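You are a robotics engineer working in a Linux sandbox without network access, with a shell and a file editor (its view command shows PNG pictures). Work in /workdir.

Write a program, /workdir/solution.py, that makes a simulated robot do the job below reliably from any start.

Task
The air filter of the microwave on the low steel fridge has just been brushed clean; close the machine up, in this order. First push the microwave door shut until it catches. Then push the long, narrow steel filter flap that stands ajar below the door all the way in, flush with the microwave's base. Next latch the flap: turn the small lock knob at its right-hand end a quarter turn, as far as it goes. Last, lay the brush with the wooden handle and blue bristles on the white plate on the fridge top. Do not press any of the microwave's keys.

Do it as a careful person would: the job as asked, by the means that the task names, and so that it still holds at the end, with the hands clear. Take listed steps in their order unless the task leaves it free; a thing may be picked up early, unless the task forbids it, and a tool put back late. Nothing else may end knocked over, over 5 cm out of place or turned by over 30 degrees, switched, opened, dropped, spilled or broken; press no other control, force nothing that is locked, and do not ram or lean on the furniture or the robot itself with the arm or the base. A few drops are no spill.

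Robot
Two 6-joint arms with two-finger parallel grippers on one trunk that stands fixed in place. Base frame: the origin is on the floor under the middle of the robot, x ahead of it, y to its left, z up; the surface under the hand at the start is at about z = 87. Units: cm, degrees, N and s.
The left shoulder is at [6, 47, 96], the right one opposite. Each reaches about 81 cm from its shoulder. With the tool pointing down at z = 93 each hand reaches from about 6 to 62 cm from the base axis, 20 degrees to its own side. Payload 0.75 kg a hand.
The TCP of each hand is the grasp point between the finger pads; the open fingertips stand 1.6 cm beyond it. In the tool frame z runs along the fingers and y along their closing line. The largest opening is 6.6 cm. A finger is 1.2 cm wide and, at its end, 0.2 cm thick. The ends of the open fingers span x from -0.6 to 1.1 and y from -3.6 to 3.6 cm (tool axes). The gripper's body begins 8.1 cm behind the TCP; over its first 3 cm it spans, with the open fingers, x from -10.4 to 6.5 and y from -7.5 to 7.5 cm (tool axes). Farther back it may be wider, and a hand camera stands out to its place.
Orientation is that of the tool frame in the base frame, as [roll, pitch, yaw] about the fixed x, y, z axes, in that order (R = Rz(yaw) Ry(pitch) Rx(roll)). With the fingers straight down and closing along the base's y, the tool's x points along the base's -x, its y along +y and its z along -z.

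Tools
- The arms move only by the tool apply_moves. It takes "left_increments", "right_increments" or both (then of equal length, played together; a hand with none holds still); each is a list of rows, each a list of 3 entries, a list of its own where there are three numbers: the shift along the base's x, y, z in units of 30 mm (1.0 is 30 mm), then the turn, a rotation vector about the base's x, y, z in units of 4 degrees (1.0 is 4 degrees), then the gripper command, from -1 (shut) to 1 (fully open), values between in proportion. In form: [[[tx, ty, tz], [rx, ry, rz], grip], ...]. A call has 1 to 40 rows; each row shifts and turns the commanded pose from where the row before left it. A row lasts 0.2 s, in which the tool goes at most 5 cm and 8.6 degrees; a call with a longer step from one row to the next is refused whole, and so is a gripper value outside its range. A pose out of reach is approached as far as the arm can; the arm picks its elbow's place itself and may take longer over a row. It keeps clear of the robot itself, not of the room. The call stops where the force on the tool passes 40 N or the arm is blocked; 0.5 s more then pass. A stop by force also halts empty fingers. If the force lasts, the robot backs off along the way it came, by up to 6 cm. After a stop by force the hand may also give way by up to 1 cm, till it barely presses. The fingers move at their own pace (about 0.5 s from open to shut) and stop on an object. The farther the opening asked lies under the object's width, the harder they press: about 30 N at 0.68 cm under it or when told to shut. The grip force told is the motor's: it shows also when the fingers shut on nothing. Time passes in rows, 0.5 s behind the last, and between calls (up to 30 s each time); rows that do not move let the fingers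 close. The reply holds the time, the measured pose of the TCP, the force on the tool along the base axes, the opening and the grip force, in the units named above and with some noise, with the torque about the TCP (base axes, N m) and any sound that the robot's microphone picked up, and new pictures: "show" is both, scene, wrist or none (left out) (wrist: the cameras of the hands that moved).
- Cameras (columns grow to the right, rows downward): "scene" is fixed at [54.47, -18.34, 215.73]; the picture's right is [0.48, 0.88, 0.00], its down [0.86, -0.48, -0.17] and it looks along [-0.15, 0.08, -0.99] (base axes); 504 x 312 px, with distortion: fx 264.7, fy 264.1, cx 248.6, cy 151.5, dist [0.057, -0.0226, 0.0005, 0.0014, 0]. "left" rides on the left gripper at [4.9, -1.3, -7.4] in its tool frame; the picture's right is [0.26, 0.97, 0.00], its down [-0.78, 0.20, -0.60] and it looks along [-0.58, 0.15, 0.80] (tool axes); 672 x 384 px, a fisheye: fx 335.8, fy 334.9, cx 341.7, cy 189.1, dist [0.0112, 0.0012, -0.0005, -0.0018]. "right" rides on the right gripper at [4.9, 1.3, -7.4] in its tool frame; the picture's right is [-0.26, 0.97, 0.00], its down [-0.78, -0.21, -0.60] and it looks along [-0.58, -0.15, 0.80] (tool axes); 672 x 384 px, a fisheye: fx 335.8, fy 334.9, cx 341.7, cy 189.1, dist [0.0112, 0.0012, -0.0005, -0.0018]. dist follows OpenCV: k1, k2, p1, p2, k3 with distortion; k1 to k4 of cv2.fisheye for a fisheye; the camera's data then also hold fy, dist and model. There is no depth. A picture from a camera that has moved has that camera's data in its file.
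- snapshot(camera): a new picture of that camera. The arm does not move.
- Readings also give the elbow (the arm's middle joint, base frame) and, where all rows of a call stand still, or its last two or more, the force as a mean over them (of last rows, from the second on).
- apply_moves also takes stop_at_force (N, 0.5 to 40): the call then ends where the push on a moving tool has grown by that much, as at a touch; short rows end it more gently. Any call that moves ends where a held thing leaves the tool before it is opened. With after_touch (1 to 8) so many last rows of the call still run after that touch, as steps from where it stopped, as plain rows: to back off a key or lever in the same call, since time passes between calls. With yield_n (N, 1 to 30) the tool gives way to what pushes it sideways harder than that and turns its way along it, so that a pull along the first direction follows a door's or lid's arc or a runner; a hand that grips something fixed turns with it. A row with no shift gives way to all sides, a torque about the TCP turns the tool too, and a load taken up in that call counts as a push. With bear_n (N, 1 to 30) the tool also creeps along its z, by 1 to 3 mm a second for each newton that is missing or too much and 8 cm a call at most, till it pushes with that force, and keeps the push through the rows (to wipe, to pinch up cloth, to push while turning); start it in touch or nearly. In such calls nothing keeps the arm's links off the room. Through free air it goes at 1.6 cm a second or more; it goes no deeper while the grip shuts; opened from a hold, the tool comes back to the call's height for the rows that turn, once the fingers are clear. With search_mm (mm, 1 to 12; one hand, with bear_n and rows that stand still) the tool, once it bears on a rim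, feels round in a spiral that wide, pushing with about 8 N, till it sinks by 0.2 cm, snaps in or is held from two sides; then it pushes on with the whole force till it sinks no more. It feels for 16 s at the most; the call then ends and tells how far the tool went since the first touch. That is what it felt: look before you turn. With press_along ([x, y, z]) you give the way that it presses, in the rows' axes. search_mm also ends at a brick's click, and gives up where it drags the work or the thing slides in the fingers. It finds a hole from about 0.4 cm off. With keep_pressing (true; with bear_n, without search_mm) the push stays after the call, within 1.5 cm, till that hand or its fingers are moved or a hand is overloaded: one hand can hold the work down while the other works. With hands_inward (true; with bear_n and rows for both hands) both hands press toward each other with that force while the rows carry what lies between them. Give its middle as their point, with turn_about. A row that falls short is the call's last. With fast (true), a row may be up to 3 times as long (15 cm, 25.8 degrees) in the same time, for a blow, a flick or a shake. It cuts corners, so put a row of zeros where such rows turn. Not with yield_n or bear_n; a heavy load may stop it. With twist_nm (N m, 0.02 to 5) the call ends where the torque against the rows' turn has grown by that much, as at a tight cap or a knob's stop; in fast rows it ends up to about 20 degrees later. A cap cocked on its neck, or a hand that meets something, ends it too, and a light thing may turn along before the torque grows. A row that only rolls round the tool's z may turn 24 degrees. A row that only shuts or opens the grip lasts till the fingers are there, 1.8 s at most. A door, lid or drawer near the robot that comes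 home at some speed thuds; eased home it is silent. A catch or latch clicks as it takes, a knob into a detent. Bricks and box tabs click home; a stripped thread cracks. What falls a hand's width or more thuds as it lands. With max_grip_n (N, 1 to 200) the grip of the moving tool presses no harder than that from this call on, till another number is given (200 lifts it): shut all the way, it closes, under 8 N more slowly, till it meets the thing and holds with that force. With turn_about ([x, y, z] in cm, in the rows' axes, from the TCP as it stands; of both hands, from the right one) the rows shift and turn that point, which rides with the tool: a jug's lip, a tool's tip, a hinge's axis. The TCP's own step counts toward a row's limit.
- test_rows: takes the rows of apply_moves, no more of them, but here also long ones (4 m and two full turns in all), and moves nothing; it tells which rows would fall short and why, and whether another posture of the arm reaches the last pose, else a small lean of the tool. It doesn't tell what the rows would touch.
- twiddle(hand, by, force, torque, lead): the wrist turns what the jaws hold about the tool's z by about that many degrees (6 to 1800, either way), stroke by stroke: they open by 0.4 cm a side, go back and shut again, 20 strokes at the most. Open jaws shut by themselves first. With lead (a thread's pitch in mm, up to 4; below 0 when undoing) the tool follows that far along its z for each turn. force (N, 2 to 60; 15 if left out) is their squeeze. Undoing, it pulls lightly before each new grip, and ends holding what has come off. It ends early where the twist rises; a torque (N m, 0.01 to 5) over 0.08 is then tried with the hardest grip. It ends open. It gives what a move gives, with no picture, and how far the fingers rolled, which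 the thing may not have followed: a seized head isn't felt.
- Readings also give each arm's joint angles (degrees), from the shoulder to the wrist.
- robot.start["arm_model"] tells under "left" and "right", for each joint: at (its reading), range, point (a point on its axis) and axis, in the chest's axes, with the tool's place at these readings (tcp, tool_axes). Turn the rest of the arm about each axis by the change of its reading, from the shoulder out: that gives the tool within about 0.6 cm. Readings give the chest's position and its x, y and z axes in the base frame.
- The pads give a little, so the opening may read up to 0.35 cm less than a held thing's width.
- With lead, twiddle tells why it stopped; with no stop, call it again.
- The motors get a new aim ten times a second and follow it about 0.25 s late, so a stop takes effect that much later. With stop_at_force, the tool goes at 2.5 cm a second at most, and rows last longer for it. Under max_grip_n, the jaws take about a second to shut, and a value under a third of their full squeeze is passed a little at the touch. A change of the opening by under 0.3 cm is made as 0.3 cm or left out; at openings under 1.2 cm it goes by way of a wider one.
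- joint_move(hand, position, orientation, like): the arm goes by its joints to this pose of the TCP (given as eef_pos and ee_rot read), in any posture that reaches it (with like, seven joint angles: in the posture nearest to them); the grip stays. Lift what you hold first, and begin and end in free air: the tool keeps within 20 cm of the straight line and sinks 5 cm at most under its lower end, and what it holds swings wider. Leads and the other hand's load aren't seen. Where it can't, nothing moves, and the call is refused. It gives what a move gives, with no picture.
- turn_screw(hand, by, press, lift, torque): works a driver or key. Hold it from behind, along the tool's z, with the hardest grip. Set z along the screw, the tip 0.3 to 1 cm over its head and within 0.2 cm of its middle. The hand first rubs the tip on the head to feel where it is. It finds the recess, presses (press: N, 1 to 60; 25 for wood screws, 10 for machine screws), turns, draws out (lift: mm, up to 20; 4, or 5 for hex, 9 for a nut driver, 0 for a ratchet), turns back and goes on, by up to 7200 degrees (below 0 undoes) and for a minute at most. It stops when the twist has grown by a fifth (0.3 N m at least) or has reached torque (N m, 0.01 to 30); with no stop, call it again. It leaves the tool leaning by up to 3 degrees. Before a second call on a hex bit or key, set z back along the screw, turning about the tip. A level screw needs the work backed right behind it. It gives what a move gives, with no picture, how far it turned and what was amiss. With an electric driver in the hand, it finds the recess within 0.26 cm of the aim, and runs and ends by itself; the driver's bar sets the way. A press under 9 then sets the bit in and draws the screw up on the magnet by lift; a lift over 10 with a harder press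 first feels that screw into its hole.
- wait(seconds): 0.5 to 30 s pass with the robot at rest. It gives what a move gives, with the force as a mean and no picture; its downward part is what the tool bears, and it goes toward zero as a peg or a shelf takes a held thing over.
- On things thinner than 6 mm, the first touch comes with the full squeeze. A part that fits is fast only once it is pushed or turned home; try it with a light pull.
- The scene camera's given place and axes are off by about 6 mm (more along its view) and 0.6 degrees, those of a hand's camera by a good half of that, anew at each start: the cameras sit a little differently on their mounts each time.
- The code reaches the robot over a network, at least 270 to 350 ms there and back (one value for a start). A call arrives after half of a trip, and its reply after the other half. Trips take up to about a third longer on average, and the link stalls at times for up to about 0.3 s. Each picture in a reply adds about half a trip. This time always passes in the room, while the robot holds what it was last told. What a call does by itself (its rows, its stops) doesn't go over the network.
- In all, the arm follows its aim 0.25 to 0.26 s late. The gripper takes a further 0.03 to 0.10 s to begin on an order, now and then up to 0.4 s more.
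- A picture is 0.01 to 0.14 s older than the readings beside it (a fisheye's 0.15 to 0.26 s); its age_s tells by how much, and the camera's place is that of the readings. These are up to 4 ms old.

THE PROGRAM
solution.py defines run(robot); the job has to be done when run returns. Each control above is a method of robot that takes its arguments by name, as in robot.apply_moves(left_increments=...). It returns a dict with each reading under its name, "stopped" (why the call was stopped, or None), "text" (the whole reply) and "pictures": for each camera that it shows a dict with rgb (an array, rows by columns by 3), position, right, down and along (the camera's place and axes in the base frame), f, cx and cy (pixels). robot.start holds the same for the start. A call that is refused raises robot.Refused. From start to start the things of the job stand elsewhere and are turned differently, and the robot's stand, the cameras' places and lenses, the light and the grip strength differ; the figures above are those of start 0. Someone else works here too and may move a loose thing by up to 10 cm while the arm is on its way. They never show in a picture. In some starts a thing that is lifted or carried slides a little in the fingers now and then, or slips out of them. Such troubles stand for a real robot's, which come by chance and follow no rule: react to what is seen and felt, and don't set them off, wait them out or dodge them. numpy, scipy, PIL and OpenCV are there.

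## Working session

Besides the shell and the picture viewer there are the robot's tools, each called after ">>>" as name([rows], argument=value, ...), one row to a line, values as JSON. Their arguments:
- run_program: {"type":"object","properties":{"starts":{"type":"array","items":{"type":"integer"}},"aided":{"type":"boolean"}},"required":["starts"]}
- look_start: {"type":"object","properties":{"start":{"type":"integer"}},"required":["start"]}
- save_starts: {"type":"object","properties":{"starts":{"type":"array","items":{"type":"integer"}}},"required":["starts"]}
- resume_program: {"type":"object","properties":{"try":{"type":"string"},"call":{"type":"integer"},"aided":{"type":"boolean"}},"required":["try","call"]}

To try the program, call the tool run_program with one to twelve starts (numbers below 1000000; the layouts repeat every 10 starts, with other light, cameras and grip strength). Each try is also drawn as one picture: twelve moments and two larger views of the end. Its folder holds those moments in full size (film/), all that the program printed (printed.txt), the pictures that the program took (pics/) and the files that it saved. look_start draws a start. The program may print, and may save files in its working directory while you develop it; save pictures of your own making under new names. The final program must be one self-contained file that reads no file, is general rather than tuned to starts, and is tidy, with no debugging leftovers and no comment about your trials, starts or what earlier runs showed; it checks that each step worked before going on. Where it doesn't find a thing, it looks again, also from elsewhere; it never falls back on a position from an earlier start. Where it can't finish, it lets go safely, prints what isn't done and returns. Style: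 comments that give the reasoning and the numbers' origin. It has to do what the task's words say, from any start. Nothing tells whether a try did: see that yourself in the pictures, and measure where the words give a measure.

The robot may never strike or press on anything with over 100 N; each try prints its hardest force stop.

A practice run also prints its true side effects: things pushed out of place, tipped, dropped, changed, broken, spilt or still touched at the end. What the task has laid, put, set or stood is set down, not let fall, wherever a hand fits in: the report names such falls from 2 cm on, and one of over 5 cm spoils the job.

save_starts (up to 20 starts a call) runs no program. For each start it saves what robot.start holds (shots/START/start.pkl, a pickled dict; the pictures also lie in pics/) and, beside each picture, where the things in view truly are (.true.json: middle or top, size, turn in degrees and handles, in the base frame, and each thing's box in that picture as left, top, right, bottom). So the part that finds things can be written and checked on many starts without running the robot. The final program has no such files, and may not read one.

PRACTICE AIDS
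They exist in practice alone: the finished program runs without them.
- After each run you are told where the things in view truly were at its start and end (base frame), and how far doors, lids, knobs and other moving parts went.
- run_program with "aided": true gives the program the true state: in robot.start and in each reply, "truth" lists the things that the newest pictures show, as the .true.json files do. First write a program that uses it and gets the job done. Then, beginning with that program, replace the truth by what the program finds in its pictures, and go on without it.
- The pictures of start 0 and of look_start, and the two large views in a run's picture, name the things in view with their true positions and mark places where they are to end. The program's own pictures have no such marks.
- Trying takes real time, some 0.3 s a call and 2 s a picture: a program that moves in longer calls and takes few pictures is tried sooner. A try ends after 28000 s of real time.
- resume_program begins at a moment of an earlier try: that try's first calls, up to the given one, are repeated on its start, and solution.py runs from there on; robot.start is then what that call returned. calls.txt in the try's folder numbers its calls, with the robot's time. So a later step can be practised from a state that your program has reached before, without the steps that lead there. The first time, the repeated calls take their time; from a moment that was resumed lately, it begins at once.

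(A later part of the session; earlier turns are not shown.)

View /workdir/pics/a.png

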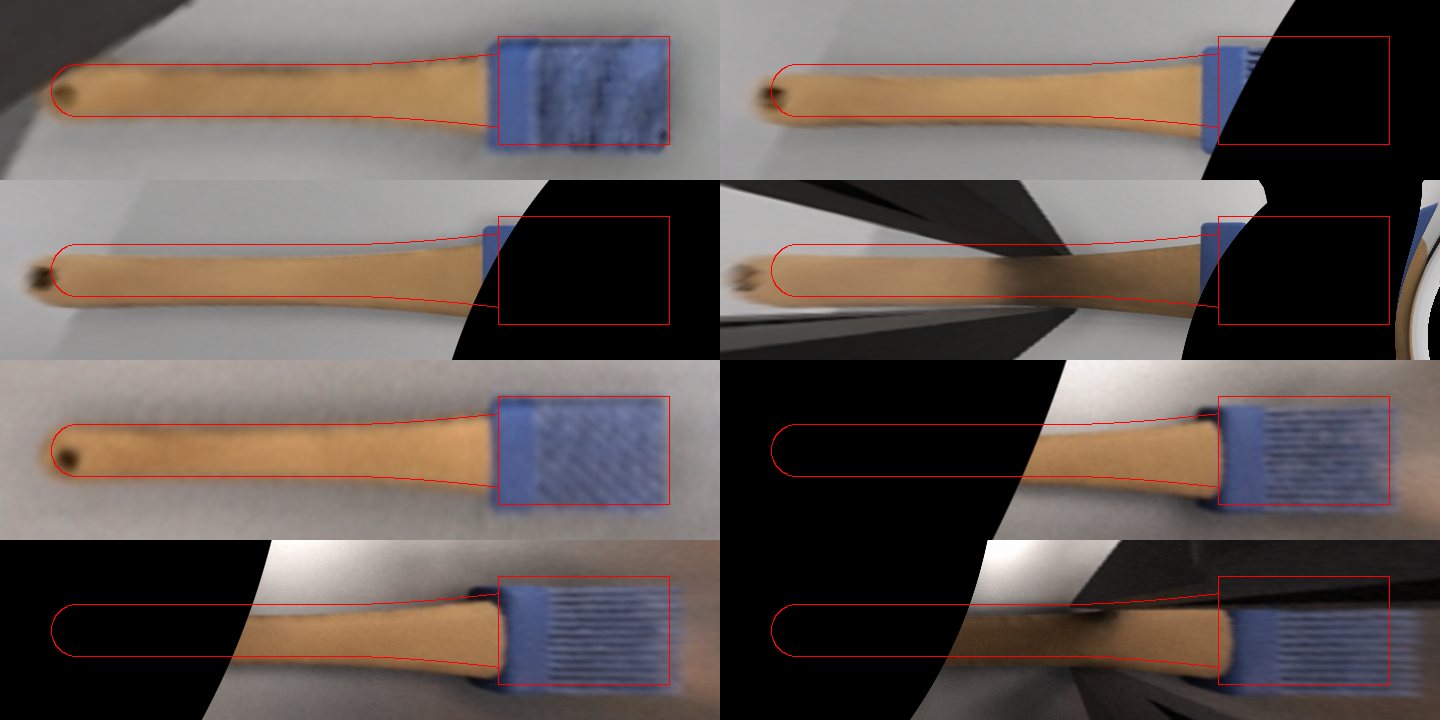

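```bash
cd /workdir; ls; wc -l src/*.py; cat src/a_base.py
```

```text
cal1.py
cams.pkl
e1.py
e2.py
e3.py
e4.py
e5.py
geo.py
jo.pkl
jo.py
kin.py
kp.py
lg.py
lib0.py
lv.py
mont.py
mount.py
pics
pnp7.pkl
rect.py
runs
shots
solution.py
src
src_v1
start0
summ.py
t.py
t_b.py
t_ba.py
t_ekf.py
t_jo.py
t_jo2.py
t_jo3.py
t_k.py
t_mount.py
t_plan.py
t_pnp.py
t_route.py
t_things.py
v.py
  213 src/a_base.py
   79 src/b_keys.py
  164 src/c_hand.py
   53 src/d_door.py
   29 src/dev.py
   50 src/e_knobeye.py
   94 src/f_flap.py
   99 src/g_things.py
  136 src/h_brush.py
   12 src/resume.py
   22 src/x1.py
   28 src/x2.py
   34 src/x3.py
    6 src/x4.py
    9 src/x5.py
    6 src/x6.py
 1034 total
import cv2
import numpy as np
from scipy.ndimage import map_coordinates
from scipy.optimize import least_squares
from scipy.spatial.transform import Rotation

OPEN = 6.6  # the grippers' largest opening


class GiveUp(Exception):
    """A step cannot be done; the text tells why."""


# ---------------------------------------------------------------- geometry

def rot(axis, degrees):
    return Rotation.from_euler(axis, degrees, degrees=True).as_matrix()


def from_rotvec(degrees):
    return Rotation.from_rotvec(degrees, degrees=True).as_matrix()


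def to_rotvec(matrix):
    return Rotation.from_matrix(matrix).as_rotvec(degrees=True)


def aim(pitch, heading=0.0, roll=0.0):
    """Tool axes with the fingers `pitch` below level and the hand camera underneath."""
    return rot('z', heading) @ rot('y', 90 + pitch) @ rot('z', roll)


def between(a, b, step, turn):
    """Poses on the straight way from pose a (left out) to pose b, `step` cm or `turn` degrees apart."""
    shift, swing = b[0] - a[0], to_rotvec(b[1] @ a[1].T)
    n = int(np.ceil(max(np.linalg.norm(shift) / step, np.linalg.norm(swing) / turn, 1e-6)))
    return [(a[0] + shift * k / n, from_rotvec(swing * k / n) @ a[1]) for k in range(1, n + 1)]


class View:
    """A picture, its lens, and the camera's place and axes (columns: right, down, along)."""

    def __init__(self, picture, place=None, axes=None):
        self.picture = picture
        self.rgb = np.asarray(picture['rgb'])
        self.place = np.array(picture['position'], float) if place is None else place
        self.axes = np.array([picture[k] for k in ('right', 'down', 'along')], float).T if axes is None else axes
        self.focal = np.array([picture['f'], picture.get('fy', picture['f'])])
        self.centre = np.array([picture['cx'], picture['cy']])
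        self.dist = np.array(picture.get('dist', [0.0] * 5), float)
        self.fisheye = picture.get('model') == 'fisheye'

    def stretch(self, angle):
        return 1 + sum(k * angle ** (2 * n + 2) for n, k in enumerate(self.dist))

    def project(self, points):
        x, y, z = np.moveaxis((np.asarray(points, float) - self.place) @ self.axes, -1, 0)
        if self.fisheye:
            r = np.hypot(x, y) + 1e-9
            angle = np.arctan2(r, z)
            flat = [c / r * angle * self.stretch(angle) for c in (x, y)]
        else:
            k1, k2, p1, p2, k3 = self.dist
            x, y = x / z, y / z
            r2 = x * x + y * y
            k = 1 + k1 * r2 + k2 * r2 ** 2 + k3 * r2 ** 3
            flat = [x * k + 2 * p1 * x * y + p2 * (r2 + 2 * x * x), y * k + p1 * (r2 + 2 * y * y) + 2 * p2 * x * y]
        return np.stack(flat, -1) * self.focal + self.centre

    def rays(self, pixels):
        flat = (np.atleast_2d(np.asarray(pixels, float)) - self.centre) / self.focal
        if self.fisheye:
            angle = r = np.linalg.norm(flat, axis=1) + 1e-9
            for _ in range(6):
                angle = r / self.stretch(angle)
            rays = np.c_[flat * (np.sin(angle) / r)[:, None], np.cos(angle)]
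        else:
            rays = np.c_[cv2.undistortPoints(flat[:, None], np.eye(3), self.dist)[:, 0], np.ones(len(flat))]
        return rays / np.linalg.norm(rays, axis=1)[:, None] @ self.axes.T

    def on_level(self, pixels, z):
        rays = self.rays(pixels)
        return self.place + rays * ((z - self.place[2]) / rays[:, 2])[:, None]

    def sample(self, points, image=None):
        """What the picture shows at a two-dimensional array of points; black outside its frame."""
        pixels = self.project(points).astype(np.float32)
        image = self.rgb if image is None else image
        return cv2.remap(image.astype(np.float32), pixels[..., 0], pixels[..., 1], cv2.INTER_LINEAR)


# ---------------------------------------------------------------- arms

class Arm:
    """One arm, moved in the base frame.

    Friction gives each joint play: it stands still until its command is PLAY ahead of it. Taking
    that up at every reversal brings the tool to a millimetre or two of its goal, not a centimetre.
    """

    JOINTS = [0, 1, 3, 4, 5, 6]  # entry 2 of the readings is no joint
    # Degrees, from the shoulder out; a little under what the joints show, so that corrections converge.
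    PLAY = np.array([0.15, 0.9, 0.42, 0.15, 0.25, 0.15])

    def __init__(self, robot, side):
        self.robot, self.side = robot, side
        model = robot.start['arm_model'][side]
        chest, chest_axes = np.array(robot.start['chest position']), np.array(robot.start['chest axes']).T
        self.zero, self.range, points, axes = (np.array(model[k], float)[self.JOINTS]
                                               for k in ('at', 'range', 'point', 'axis'))
        self.points = chest + points @ chest_axes.T
        self.axes = axes / np.linalg.norm(axes, axis=1)[:, None] @ chest_axes.T
        self.tool = (chest + chest_axes @ model['tcp'],
                     from_rotvec(to_rotvec(chest_axes @ np.array(model['tool_axes']).T)))
        self.opening = OPEN
        self.offsets = np.zeros(6)  # how far each joint truly stands beyond its reading
        self.lead = np.zeros(6)  # how far each joint's command is ahead of its reading
        self.heard = ''
        self.take(robot.start)

    def take(self, reply):
        """Keep a reply. The angles that fit its pose are finer than its joint readings (0.1 degrees)."""
        self.reply = reply
        self.heard += str(reply.get('heard', ''))
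        pose = self.read('eef_pos'), rot('xyz', self.read('ee_rot'))
        self.read_joints = self.solve(pose, self.read('joint angles')[self.JOINTS])[0]

    def read(self, name):
        return np.array(self.reply[f'{self.side}_{name}'], float)

    @property
    def joints(self):
        return self.read_joints + self.offsets

    @property
    def pose(self):
        return self.chain(self.joints)[0]

    def chain(self, joints):
        """The tool's pose, and each joint's point and axis, at these angles."""
        turn, shift, points, axes = np.eye(3), np.zeros(3), [], []
        for point, axis, step in zip(self.points, self.axes, from_rotvec(self.axes * (joints - self.zero)[:, None])):
            points.append(turn @ point + shift)
            axes.append(turn @ axis)
            turn = turn @ step
            shift = points[-1] - turn @ point
        return (turn @ self.tool[0] + shift, turn @ self.tool[1]), np.array(points), np.array(axes)

    def solve(self, pose, near):
        """Joint angles for a pose by damped Newton steps, and whether they reach it."""
        joints = near
        for _ in range(30):
            (place, turn), points, axes = self.chain(joints)
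            miss = np.r_[pose[0] - place, 0.3 * to_rotvec(pose[1] @ turn.T)]
            if np.linalg.norm(miss) < 0.002:
                break
            slope = np.c_[np.radians(np.cross(axes, place - points)), 0.3 * axes].T
            step = np.linalg.solve(slope.T @ slope + 1e-4 * np.eye(6), slope.T @ miss)
            joints = joints + step / max(1, np.abs(step).max() / 15)
        return joints, np.linalg.norm(miss) < 0.05

    def is_sound(self, joints, spare):
        """Whether the arm works well in a posture, with `spare` degrees left in each joint."""
        within = np.all(np.abs(joints - self.offsets - self.range.mean(1)) < np.diff(self.range)[:, 0] / 2 - 2 - spare)
        # The side wall is close to the right shoulder, so that elbow swings out 7 cm at most.
        off_wall = self.side == 'left' or self.chain(joints)[1][2, 1] > self.points[1, 1] - 7
        # With the elbow nearly straight, friction reads as 40 N and stops the arm; with the wrist
        # nearly straight, small moves make its joints spin.
        return within and off_wall and joints[2] > 45 + spare and joints[4] > 10 + spare

    def route(self, goals, step=3.0, spare=0.0):
        """Joint angles along straight lines through the poses, or None where the arm should not go."""
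        last, route = self.pose, [self.joints]
        for goal in goals:
            for pose in between(last, goal, step, 7.0):
                joints, reached = self.solve(pose, route[-1])
                if not (reached and self.is_sound(joints, spare)):
                    return None
                route.append(joints)
            last = goal
        return route

    def move(self, *goals, opening=None, step=3.0, rest=0, touching=False, **options):
        """Go through the poses, `step` cm a row, then stand for `rest` rows; tell if nothing stopped it."""
        route = self.route(goals, step)
        if route is None:
            raise GiveUp(f'the {self.side} arm cannot get to {np.round(goals[-1][0])}')
        joints, lead = route[0], self.lead
        command = lambda: self.chain(joints - self.offsets + lead)[0]
        path = [command()]
        for ahead in route[1:]:
            moving = np.abs(ahead - joints) > 0.04
            lead = np.where(moving, np.sign(ahead - joints) * self.PLAY, lead if touching else self.free(lead))
            joints = np.where(moving, ahead, joints)
            path += between(path[-1], command(), 4.5, 8.0)
        self.opening = self.opening if opening is None else opening
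        grip = 2 * self.opening / OPEN - 1
        rows = [[((b[0] - a[0]) / 3).tolist(), (to_rotvec(b[1] @ a[1].T) / 4).tolist(), grip]
                for a, b in zip(path, path[1:] + path[-1:] * rest)]
        for k in range(0, len(rows), 40):
            self.take(self.robot.apply_moves(**{f'{self.side}_increments': rows[k:k + 40]}, **options))
            if self.reply['stopped']:
                self.lead = np.zeros(6)  # a stop makes the measured pose the commanded one
                return False
        # In free air a joint that was moved rests at the edge of its play; against a thing it falls behind.
        self.lead = lead + joints - self.joints
        if not touching:
            moved = (np.abs(self.joints - route[0]) > 0.15) & (np.abs(joints - route[0]) > 0.04)
            self.lead = np.where(moved, lead, self.free(self.lead))
        return True

    def free(self, lead):
        return np.clip(lead, -self.PLAY, self.PLAY)
```

```bash
cd /workdir; cat src/b_keys.py src/e_knobeye.py
```

```text
# ---------------------------------------------------------------- the microwave's keypad

# The machine's frame has its origin on the axis of the shut flap's knob, in the plane of the keys;
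# x points into the machine, y to the left, z up. Its dimensions (cm) were measured on the machine.
DIGIT_KEYS = [(y, 10.35 + 3.52 * row, 2.03, 3.28) for row in range(5) for y in (1.196, 3.464)]  # y, z, width, height
WHITE_KEYS = [(2.34, 7.505, 4.28, 1.8), (5.75, 7.51, 2.03, 1.8), (5.75, 16.24, 2.03, 2.25)] \
    + [(5.743, 18.963 + 2.06 * row, 2.03, 1.8) for row in range(4)]
GREEN_KEY, RED_KEY = np.array([0, 5.74, 10.15]), np.array([0, 5.74, 13.42])
PAD_LEFT, PAD_TOP, PAD_SIZE = 9.5, 29.0, (12, 25)  # a margin of over 2 cm round the keys
PIXELS = 16  # to the cm, in flattened pictures: a little finer than the camera resolves at 25 cm


def pad_grid():
    v, u = np.mgrid[:PAD_SIZE[1] * PIXELS, :PAD_SIZE[0] * PIXELS]
    return np.stack([0.0 * u, PAD_LEFT - u / PIXELS, PAD_TOP - v / PIXELS], -1)


def pad_drawing():
    """The keypad in the red channel: white keys on blue, each digit white in a blue disc."""
    _, y, z = np.moveaxis(pad_grid(), -1, 0)
    inside = lambda depth: np.clip(depth * PIXELS + 0.5, 0, 1)
    drawing = sum(inside(w / 2 - abs(y - ky)) * inside(h / 2 - abs(z - kz)) for ky, kz, w, h in DIGIT_KEYS + WHITE_KEYS)
    for ky, kz, _, _ in DIGIT_KEYS:
        drawing -= 0.85 * inside(0.84 - np.hypot(y - ky, z - kz - 0.45))
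        drawing += 0.6 * inside(0.3 - np.hypot(y - ky, (z - kz - 0.45) / 1.5))
    return cv2.GaussianBlur(drawing.astype(np.float32), (0, 0), 1.0)


def peak(score):
    """The highest score and its place (column, row) to a fraction of a pixel; score 0 if on the border."""
    j, i = np.unravel_index(score.argmax(), score.shape)
    if not (0 < i < score.shape[1] - 1 and 0 < j < score.shape[0] - 1):
        return 0.0, np.zeros(2)
    vertex = lambda a, b, c: (a - c) / (2 * (a - 2 * b + c) - 1e-9)
    return score[j, i], np.array([i + vertex(*score[j, i - 1:i + 2]), j + vertex(*score[j - 1:j + 2, i])])


def match_keys(view, reach):
    """Pairs of a key's place and its pixel, sought within `reach` cm of where the view expects it."""
    flat, drawing, m = view.sample(pad_grid()), pad_drawing(), int(reach * PIXELS)
    hidden = flat.max(2) < 0.4 * np.percentile(flat.max(2), 90)  # behind a finger or out of the frame
    pairs = []
    for y, z, w, h in DIGIT_KEYS + WHITE_KEYS:
        u0, u1 = (round((PAD_LEFT - y + s * (w / 2 + 0.2)) * PIXELS) for s in (-1, 1))
        v0, v1 = (round((PAD_TOP - z + s * (h / 2 + 0.2)) * PIXELS) for s in (-1, 1))
        score, place = peak(cv2.matchTemplate(flat[v0 - m:v1 + m + 1, u0 - m:u1 + m + 1, 0].copy(),
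                                              drawing[v0:v1 + 1, u0:u1 + 1], cv2.TM_CCOEFF_NORMED))
        du, dv = np.round(place - m).astype(int)
        if score > 0.6 and hidden[v0 + dv:v1 + dv, u0 + du:u1 + du].mean() < 0.04:
            pairs.append(([0, y, z], view.project(np.r_[0, [y, z] - (place - m) / PIXELS])))
    return pairs


def balanced_hsv(rgb):
    """Hue in degrees, saturation and value, with the colour cast taken out: most of the kitchen is grey."""
    rgb = cv2.GaussianBlur(rgb.astype(np.float32), (0, 0), 0.7) + 1
    lit = rgb[(rgb.min(2) > 60) & (rgb.max(2) < 245)]
    cast = np.median(lit / lit.mean(1, keepdims=True), 0) if len(lit) else 1
    return np.moveaxis(cv2.cvtColor((rgb / cast).astype(np.float32), cv2.COLOR_RGB2HSV), -1, 0)


def blobs(mask, least):
    """The pixels (column, row) of each connected patch of at least `least` pixels."""
    n, labels, stats, _ = cv2.connectedComponentsWithStats(mask.astype(np.uint8))
    return [np.argwhere(labels == k)[:, ::-1] for k in range(1, n) if stats[k, cv2.CC_STAT_AREA] >= least]


def colour_key_pairs(rgb):
    """Pixels of each green patch and red patch that lie side by side, as START and STOP do."""
    hue, saturation, value = balanced_hsv(rgb)
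    vivid = (saturation > 0.3) & (value > 60)
    patches = []
    for mask in (vivid & (abs(hue - 110) < 35), vivid & ((hue < 12) | (hue > 335))):
        hulls = [cv2.moments(cv2.convexHull(b.astype(np.int32))) for b in blobs(mask, 30)]
        patches.append([(np.array([m['m10'], m['m01']]) / m['m00'], m['m00']) for m in hulls if m['m00'] > 20])
    return [(g, r) for g, g_area in patches[0] for r, r_area in patches[1]
            if 0.4 < g_area / r_area < 2.5 and 0.7 < np.linalg.norm(g - r) / np.sqrt(g_area) < 2.5]


# ---------------------------------------------------------------- seeing the knob

FLAP_HINGE = np.array([2.6, 51.2, 0])
KNOB = np.array([1.59, 0, 0])  # the middle of the knob's face while the flap is shut
KNOB_RADIUS, SLOT_LENGTH, SLOT_WIDTH = 0.8, 1.39, 0.2


def with_flap(point, angle):
    """Where a point of the shut flap is when the flap stands open by `angle`."""
    return FLAP_HINGE + rot('z', -angle) @ (np.asarray(point, float) - FLAP_HINGE)


def slot_drawing(across, up, turned):
    """1 in the dark slot on the knob's face, 0 beside it. `turned`: clockwise from level, as seen."""
    c, s = np.cos(np.radians(turned)), np.sin(np.radians(turned))
    inside = lambda depth: 0.5 + 0.5 * np.tanh(depth / 0.035)
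    return inside(SLOT_LENGTH / 2 - abs(c * across - s * up)) * inside(SLOT_WIDTH / 2 - abs(s * across + c * up))


def find_slot(view, flap=0.0, reach=0.8):
    """The pixel of the knob's middle, how far the knob is turned (-45 to 135 degrees), and how well the
    slot matched; None if no slot is seen within `reach` cm of where the view expects it."""
    scale, rim = 30, 24
    half = int(reach * scale) + rim
    down, across = np.mgrid[-half:half + 1, -half:half + 1] / scale
    on_face = lambda across, up: with_flap(KNOB, flap) + np.stack([0 * up, -across, up], -1) @ rot('z', -flap).T
    grey = view.sample(on_face(across, -down)).mean(2)
    v, u = np.mgrid[-rim:rim + 1, -rim:rim + 1] / scale
    face = (np.hypot(u, v) < KNOB_RADIUS - 0.04).astype(np.float32)
    found = []
    for turned in range(-45, 135, 6):
        score = cv2.matchTemplate(grey, -slot_drawing(u, -v, turned).astype(np.float32), cv2.TM_CCOEFF_NORMED, mask=face)
        found.append((*peak(np.where(np.abs(score) <= 1, score, 0)), turned))
    score, place, turned = max(found, key=lambda f: f[0])
    if score < 0.5:
        return None
    # Refine on the slot and its near surroundings, allowing for a sheen that varies across the face.
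    a0, d0 = (place - half + rim) / scale
    off = (across - a0) * np.sin(np.radians(turned)) - (down - d0) * np.cos(np.radians(turned))
    near = (np.hypot(across - a0, down - d0) < KNOB_RADIUS - 0.02) & (np.abs(off) < 0.35)
    across, down, grey = across[near], down[near], grey[near]

    def misses(x):
        terms = np.c_[slot_drawing(across - x[0], x[1] - down, x[2]), across ** 0, across, down]
        return terms @ np.linalg.lstsq(terms, grey, rcond=None)[0] - grey

    x = least_squares(misses, [a0, d0, turned], x_scale=[1, 1, 60], loss='soft_l1', f_scale=10).x
    return view.project(on_face(x[0], -x[1])), x[2], score
```

```bash
cd /workdir; cat src/c_hand.py
```

```text
# ---------------------------------------------------------------- the seeing hand

def finger_outline():
    """Points on the silhouette of the open fingers' last 1.5 cm, in the tool frame (measured)."""
    lines = []
    for side in (-1, 1):
        low, high = np.array([0.86, 3.3 * side, 1.6]), np.array([-0.19, 3.3 * side, 1.6])
        lines += [np.linspace(low, high, 8)[1:-1],
                  np.linspace(high, high + [-0.5, 0.14 * side, -1.5], 7)[1:],
                  np.linspace(low, low + [0.18, 1.06 * side, -1.5], 7)[1:]]
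    return np.vstack(lines)


class Hand:
    """The right arm with its camera, moved in the machine's frame.

    The readings are off by up to 2 cm and some degrees, nearly all of it because each joint's zero is
    off. So `state` holds those offsets beside the machine's place and the camera's mount, all fitted
    together to every sighting of the keypad, the knob and the fingers. That tells the tool's pose
    to about 2 mm, also in other postures.
    """

    ORIGIN, YAW, OFFSETS, SHIFT, TILT = slice(0, 3), 3, slice(4, 10), slice(10, 13), slice(13, 16)
    # How far from zero each may be, in cm and degrees; the camera's figures are those of the robot's notes.
    SPREAD = np.array([1e3, 1e3, 1e3, 5, 2, 2, 2, 4, 3, 4, 0.4, 0.4, 0.4, 0.4, 0.4, 0.4])

    def __init__(self, robot):
        self.arm = arm = Arm(robot, 'right')
        camera, (place, turn), joints = View(robot.start['pictures']['right']), arm.pose, arm.joints
        self.mount = turn.T @ (camera.place - place), turn.T @ camera.axes
        self.brightest = camera.rgb.max(2)
        self.picture = self.state = None
        # A sighting is a function of the state that gives misses in units of their noise.
        # The first: where the arm starts, its reading is right to some millimetres.
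        self.sightings = [lambda state: (arm.chain(joints + state[self.OFFSETS])[0][0] - place) / 0.4]

    def to_machine(self, pose, state=None):
        state = self.state if state is None else state
        back = rot('z', -state[self.YAW])
        return back @ (pose[0] - state[self.ORIGIN]), back @ pose[1]

    def to_base(self, pose):
        turn = rot('z', self.state[self.YAW])
        return self.state[self.ORIGIN] + turn @ pose[0], turn @ pose[1]

    @property
    def pose(self):
        return self.to_machine(self.arm.pose)

    def route(self, *goals, spare=0.0):
        return self.arm.route([self.to_base(goal) for goal in goals], spare=spare)

    def move(self, *goals, **options):
        return self.arm.move(*[self.to_base(goal) for goal in goals], **options)

    def go(self, *goals, within=0.5, **options):
        """Move through free air and correct what is left at the end. The joints creep for a second."""
        for _ in range(4):
            if not self.move(*goals, rest=3, **options):
                raise GiveUp('the right arm met something on its way')
            goals = goals[-1:]
            if np.linalg.norm(self.pose[0] - goals[0][0]) < within:
                break

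    def camera(self, state, tool=(np.zeros(3), np.eye(3)), picture=None):
        """A picture of the hand camera (the newest, if none is given) with the tool at a pose."""
        return View(picture or self.picture, tool[0] + tool[1] @ (self.mount[0] + state[self.SHIFT]),
                    tool[1] @ from_rotvec(state[self.TILT]) @ self.mount[1])

    def view(self, state=None, picture=None):
        """The same in the machine's frame, from where the picture was taken."""
        state, picture = self.state if state is None else state, picture or self.picture
        tool = self.arm.chain(picture['read joints'] + state[self.OFFSETS])[0]
        return self.camera(state, self.to_machine(tool, state), picture)

    def scene_view(self):
        picture = self.arm.robot.snapshot(camera='scene')['pictures']['scene']
        camera = View(picture)
        return View(picture, *self.to_machine((camera.place, camera.axes)))

    def look(self):
        """Take a picture at rest. The black fingers stay in place in it while all else changes, so the
        brightest value of each pixel over many pictures shows their outline."""
        self.arm.move(rest=1, touching=True, show='wrist')
        self.picture = {**self.arm.reply['pictures']['right'], 'read joints': self.arm.read_joints}
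        if self.arm.read('grip_width') > OPEN - 0.1:
            self.brightest = np.maximum(self.brightest, np.asarray(self.picture['rgb']).max(2))

    def fit(self, sighting, guess):
        """The state that agrees best with a new sighting and all earlier ones."""
        misses = lambda state: np.concatenate([state / self.SPREAD] + [s(state) for s in self.sightings + [sighting]])
        return least_squares(misses, guess, loss='soft_l1', f_scale=2, ftol=1e-4).x

    def adopt(self, sighting, state, limit):
        """Keep a sighting and its state, unless a quarter of its misses are over the limit."""
        if np.percentile(np.abs(sighting(state)), 75) > limit:
            return False
        self.sightings.append(sighting)
        self.state, self.arm.offsets = state, state[self.OFFSETS]
        return True

    def seen(self, pairs):
        """The sighting of (point, pixel) pairs in the newest picture. Together they count as good to a
        pixel, as what is left of the arm's errors shifts them all alike."""
        (points, pixels), picture = (np.array(column, float) for column in zip(*pairs)), self.picture
        return lambda state: (self.view(state, picture).project(points) - pixels).ravel() / np.sqrt(len(pairs))

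    def sight_fingers(self):
        """Find the camera's place on its mount from the fingertips' outline."""
        bright = cv2.GaussianBlur(self.brightest, (0, 0), 1.0)
        dark = (bright < 0.6 * np.median(bright)).astype(np.uint8)
        distance = cv2.distanceTransform(1 - dark, cv2.DIST_L2, 5) - cv2.distanceTransform(dark, cv2.DIST_L2, 5)
        outline = finger_outline()
        sighting = lambda state: map_coordinates(distance, self.camera(state).project(outline).T[::-1], order=1, mode='nearest') / 3
        guesses = np.tile(self.state, (9 ** 3, 1))
        guesses[:, self.SHIFT] = np.mgrid[-4:5, -4:5, -4:5].reshape(3, -1).T * 0.2
        guess = min(guesses, key=lambda state: np.minimum(np.abs(sighting(state)), 2).sum())
        return self.adopt(sighting, self.fit(sighting, guess), 0.5)

    def fit_keys(self, state, least):
        """Match the keys ever more narrowly from a guess on, and keep the result if enough of them agree."""
        for reach in (0.9, 0.9, 0.4):
            pairs = match_keys(self.view(state), reach)
            if len(pairs) < 3:
                return False
            state = self.fit(self.seen(pairs), state)
        return len(pairs) >= least and self.adopt(self.seen(pairs), state, 1.5 / np.sqrt(len(pairs)))

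    def find_keypad(self):
        """Look, and find the machine afresh. The rows of keys are alike, so START and STOP lead the way."""
        self.look()
        camera = View(self.picture)
        for green, red in colour_key_pairs(camera.rgb):
            rays = camera.rays([green, red])
            # The two keys lie one above the other, which gives their distance.
            climb = rays[:, 2] / np.hypot(rays[:, 0], rays[:, 1])
            level_distance = (RED_KEY - GREEN_KEY)[2] / (climb[1] - climb[0] + 1e-9)
            if 5 < level_distance < 80:
                state = np.zeros(len(self.SPREAD))
                state[self.ORIGIN] = camera.place + rays[0] / np.hypot(*rays[0, :2]) * level_distance - GREEN_KEY
                if self.fit_keys(self.fit(self.seen([(GREEN_KEY, green), (RED_KEY, red)]), state), 10):
                    return True
        return False

    def sight_keypad(self, least=6):
        """Look, and renew the state from the keys in view."""
        self.look()
        view = self.view()
        for green, red in colour_key_pairs(view.rgb):
            if np.linalg.norm(green - view.project(GREEN_KEY)) < 80:
                if self.fit_keys(self.fit(self.seen([(GREEN_KEY, green), (RED_KEY, red)]), self.state), least):
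                    return True
        return self.fit_keys(self.state, least)

    def sight_knob(self, renew=False):
        """Look, and tell how far the shut flap's knob is turned; if asked, renew the state from it."""
        self.look()
        slot = find_slot(self.view())
        if slot and renew:
            sighting = self.seen([(KNOB, slot[0])])
            self.adopt(sighting, self.fit(sighting, self.state), 3)
        return slot and slot[1]
```

```bash
cd /workdir; cat src/d_door.py src/f_flap.py src/resume.py src/x5.py src/x6.py src/dev.py
```

```text
# ---------------------------------------------------------------- finding the machine

def holding(point, place, turn):
    """The tool pose that puts a point of the tool at a place."""
    return np.asarray(place, float) - turn @ point, turn


def find_machine(hand):
    """Find the keypad from near where the hand starts, then measure it and the camera's mount from close by."""
    for place, pitch, heading in (([28, -20, 113], 55, 30), ([28, -17, 111], 48, 12), ([27, -14, 108], 42, 0),
                                  ([28, -17, 115], 52, -20), ([29, -22, 116], 62, 50)):
        pose = np.array(place, float), aim(pitch, heading)
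        if hand.arm.route([pose]) and hand.arm.move(pose, rest=3):
            hand.look()
            if hand.find_keypad():
                return
    raise GiveUp("the microwave's keypad is not in sight")


# ---------------------------------------------------------------- the door

DOOR_HINGE = np.array([1.15, 52.1, 0])


def on_door(angle):
    """A place on the door's face, 30 cm from the hinge (the handle is at 40) and at half its height."""
    return DOOR_HINGE + rot('z', -angle) @ [-1.35, -30, 17]


def shut_door(robot, hand):
    """Push the door along its arc with the left fingertips, ever slower, until its catch clicks."""
    left = Arm(robot, 'left')
    # At this pitch the box on top of the gripper stays 4 cm behind the fingertips.
    push = lambda angle: hand.to_base(holding([0.3, 0, 1.6], on_door(angle), aim(32, -7)))
    place, turn = left.pose
    standby = push(30)[0] + [-3, 3, 9], aim(65)
    drawn_back = np.r_[min(place[0] - 4, standby[0][0]), place[1:]], turn
    if not left.move(drawn_back, standby, push(30), opening=0.3):
        raise GiveUp('the left arm met something on its way to the door')
    left.heard = ''
    left.move(*[push(angle) for angle in (25, 18, 12, 8)], step=1.5, touching=True)
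    # The two arms' readings may differ by 3 cm, that is 6 degrees of the door. Each step is 0.8 cm.
    for angle in np.arange(6.5, -8, -1.5):
        if 'click' in left.heard or not left.move(push(angle), step=1.0, touching=True):
            break
        if left.read('force')[0] < -30:
            break
    caught = 'click' in left.heard
    left.move(push(22), (standby[0] + [0, 8, 0], aim(75)))
    if not caught:
        raise GiveUp('the door did not catch')


# ---------------------------------------------------------------- the flap and its knob

# The upper corners of the open fingers' ends, in the tool frame.
LEFT_TIP, RIGHT_TIP = np.array([-0.19, 3.3, 1.6]), np.array([-0.19, -3.3, 1.6])


def on_flap(angle, height, depth=0.0):
    """The left fingertip on the flap, 2.3 cm left of the knob and `depth` behind its face. The hand lies
    flat, to pass under the control panel, and is rolled to lift its camera off the fridge top."""
    return holding(LEFT_TIP, with_flap([FLAP_HINGE[0] + depth, 2.3, height], angle), aim(24, 0, -35))


def by_knob(x, y, z):
    """The right fingertip at a place near the knob. Turned by 20 degrees, the finger passes the corner of
    the control panel; at this pitch the camera just clears the fridge top."""
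    return holding(RIGHT_TIP, [x, y, z], aim(31, 20))


def flap_angle(hand):
    """How far the flap stands open, from a picture of both the keypad and the knob; None if it is not seen."""
    for place in ((-4, -3, 3), (-5, -6, 3.5), (-6, -1, 3)):
        if hand.can_go(by_knob(*place)):
            hand.go(by_knob(*place))
            slots = [find_slot(hand.view(), angle, 0.5) for angle in (0, 2, 4)] if hand.sight_keypad(3) else []
            if any(slots):
                pixel, angles = max(filter(None, slots), key=lambda slot: slot[2])[0], np.arange(-2, 6, 0.05)
                places = hand.view().project([with_flap(KNOB, angle) for angle in angles])
                return angles[np.linalg.norm(places - pixel, axis=1).argmin()]
    return None


def shut_flap(hand):
    """Push the flap along its arc till it bears on the base, and see that it is flush."""
    for _ in range(3):
        # Come down from above, well outside the flap, and stay high over what lies on the fridge.
        hand.go((on_flap(20, 8)[0], aim(35, 0, -28)), on_flap(20, 2.5))
        hand.sight_keypad()
        hand.find_mount()
        hand.go(on_flap(19, 1.2), within=0.25)
        hand.move(on_flap(13, 1.2), on_flap(8, 1.2), step=1.2, rest=3)
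        hand.sight_keypad(3)
        hand.move(on_flap(3, 0), step=1.2, rest=3)
        hand.sight_knob(3)
        hand.move(on_flap(1.5, -0.2), step=0.5, rest=2)
        for depth in np.arange(0, 1.3, 0.3):
            free = hand.move(on_flap(0, -0.2, depth), step=0.25, rest=3, touching=True)
            st(hand, 'depth %.1f' % depth, at(hand, LEFT_TIP))
            # 0.4 cm of lag is a push of about 7 N, several times what the flap's hinge takes.
            if not free or on_flap(0, -0.2, depth)[0][0] - hand.pose[0][0] > 0.4:
                break
        hand.move(on_flap(0, 0.3, -3), on_flap(0, 2.5, -6))
        angle = flap_angle(hand)
        st(hand, 'flap', angle)
        if angle is not None and angle < 0.6:  # the measure is good to about 0.3 degrees
            return
    raise GiveUp('the flap does not go in flush')


def latch_flap(hand):
    """Roll the knob round with one fingertip till its slot stands upright and it goes no farther.

    The panel above and the fridge top below leave no room for two fingers to turn with it. A finger that
    presses on its right side and strokes downward turns it clockwise, by about 25 degrees a stroke.
    """
    hand.find_mount()
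    hand.go(by_knob(0.3, -1.9, 0.45), within=0.2)
    turned, press = hand.sight_knob(), 0.4
    for _ in range(14):
        hand.go(by_knob(2.1, -1.35, 0.3), within=0.15)
        hand.sight_knob()
        st(hand, 'at', at(hand, RIGHT_TIP), hand.arm.joints[4].round())
        # Pressed sideways, the arm gives about its waist, which would shift the tip onto the flap's face.
        x, y = 2.1 - 0.6 * press, press - KNOB_RADIUS
        hand.move(by_knob(x, y, 0.3), by_knob(x, y, -0.1), by_knob(x, y + 0.2, -0.6),
                  step=0.25, rest=3, touching=True)
        st(hand, 'stroke %.2f' % press, at(hand, RIGHT_TIP))
        hand.move(by_knob(2.1, -1.4, -0.55), step=0.4, rest=1, touching=True)
        before, turned = turned, hand.sight_knob()
        st(hand, 'off', turned, at(hand, RIGHT_TIP))
        if turned is None or before is None:
            continue
        if turned > 88 and turned - before < 1:  # the slot's angle is good to half a degree
            break
        if turned - before < 10 and turned < 88:
            press = min(press + 0.15, 0.85)
    hand.move(by_knob(0, -2.2, 0.2), step=1.0)
    angle = flap_angle(hand)
    st(hand, 'end', angle)
    if turned is None or turned < 87:
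        raise GiveUp('the knob does not turn all the way')
    if angle is None or angle > 0.6:
        raise GiveUp('the flap is not seen flush after latching')


def st(h,t,*more):
    r=h.arm.reply
    print(len(LOG)-1,t,*more,'F',np.round(r['right_force']).astype(int),r['right_grip_width'],r.get('heard',''),r['stopped'] or '',*[t['now'] for t in things(r) if 'now' in t and t['name'][-4:] in('flap','knob') and SHOW[0]])
    LOG[-1][3]['dev']=dict(state=h.state.copy(),shift=h.mount_shift.copy(),tag=t,cov=h.cov.copy())
SHOW=[True]
def at(h,p): return h.pose[0]+h.pose[1]@p
def resumed(robot,path,i):
    lg=pickle.load(open(f'/workdir/runs/{path}/log.pkl','rb')); now=robot.start; robot.start=lg[0][3]; LOG[0]=lg[0]
    h=Hand(robot); h.arm.reply=now; d=[e[3]['dev'] for e in lg[:i+1] if 'dev' in e[3]][-1]
    h.state=d['state']; h.mount_shift=d['shift']; h.cov=d['cov']; h.fixed_at=h.arm.pose; return h


def run(robot):
    h=Hand(robot); find_machine(h)
    h.go((np.array([-11.,-1,15]),aim(38,12))); print(h.sight_keypad(), h.find_mount())
    shut_door(robot,h)
    shut_flap(h)
    latch_flap(h)
    h.go(by_knob(-6,-4,8),(np.array([-14.,-12,20]),aim(70,0))); h.look(); st(h,'survey')


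def run(robot):
    SHOW[0]=False; h=Hand(robot); find_machine(h)
    h.go((np.array([-11.,-1,15]),aim(38,12))); print(h.sight_keypad(), h.find_mount())
    lay_brush(h)


# ---- development only
import pickle, sys
np.set_printoptions(precision=2, suppress=True, linewidth=170)
LOG = []
TAG = ['']
def tag(t): TAG[0] = t
def things(r):
    t = r.get('truth', [])
    return t['things'] if isinstance(t, dict) else t
def T(r, name):
    for t in things(r):
        if t['name'] == name: return t
class Spy:
    def __init__(s, robot):
        s.robot = robot; s.start = robot.start; s.Refused = robot.Refused; s.last = robot.start
        LOG.append(('start', 'start', {}, robot.start))
    def __getattr__(s, name):
        def call(**kw):
            r = getattr(s.robot, name)(**kw); s.last = r
            f = sys._getframe(1); names = []
            while f and f.f_code.co_name != 'run': names.append(f.f_code.co_name); f = f.f_back
            LOG.append((TAG[0] + ' ' + '/'.join(reversed(names)), name, kw, r)); return r
        return call
_run = run
def run(robot):
    try: _run(Spy(robot))
    finally: pickle.dump(LOG, open('log.pkl', 'wb'))
```

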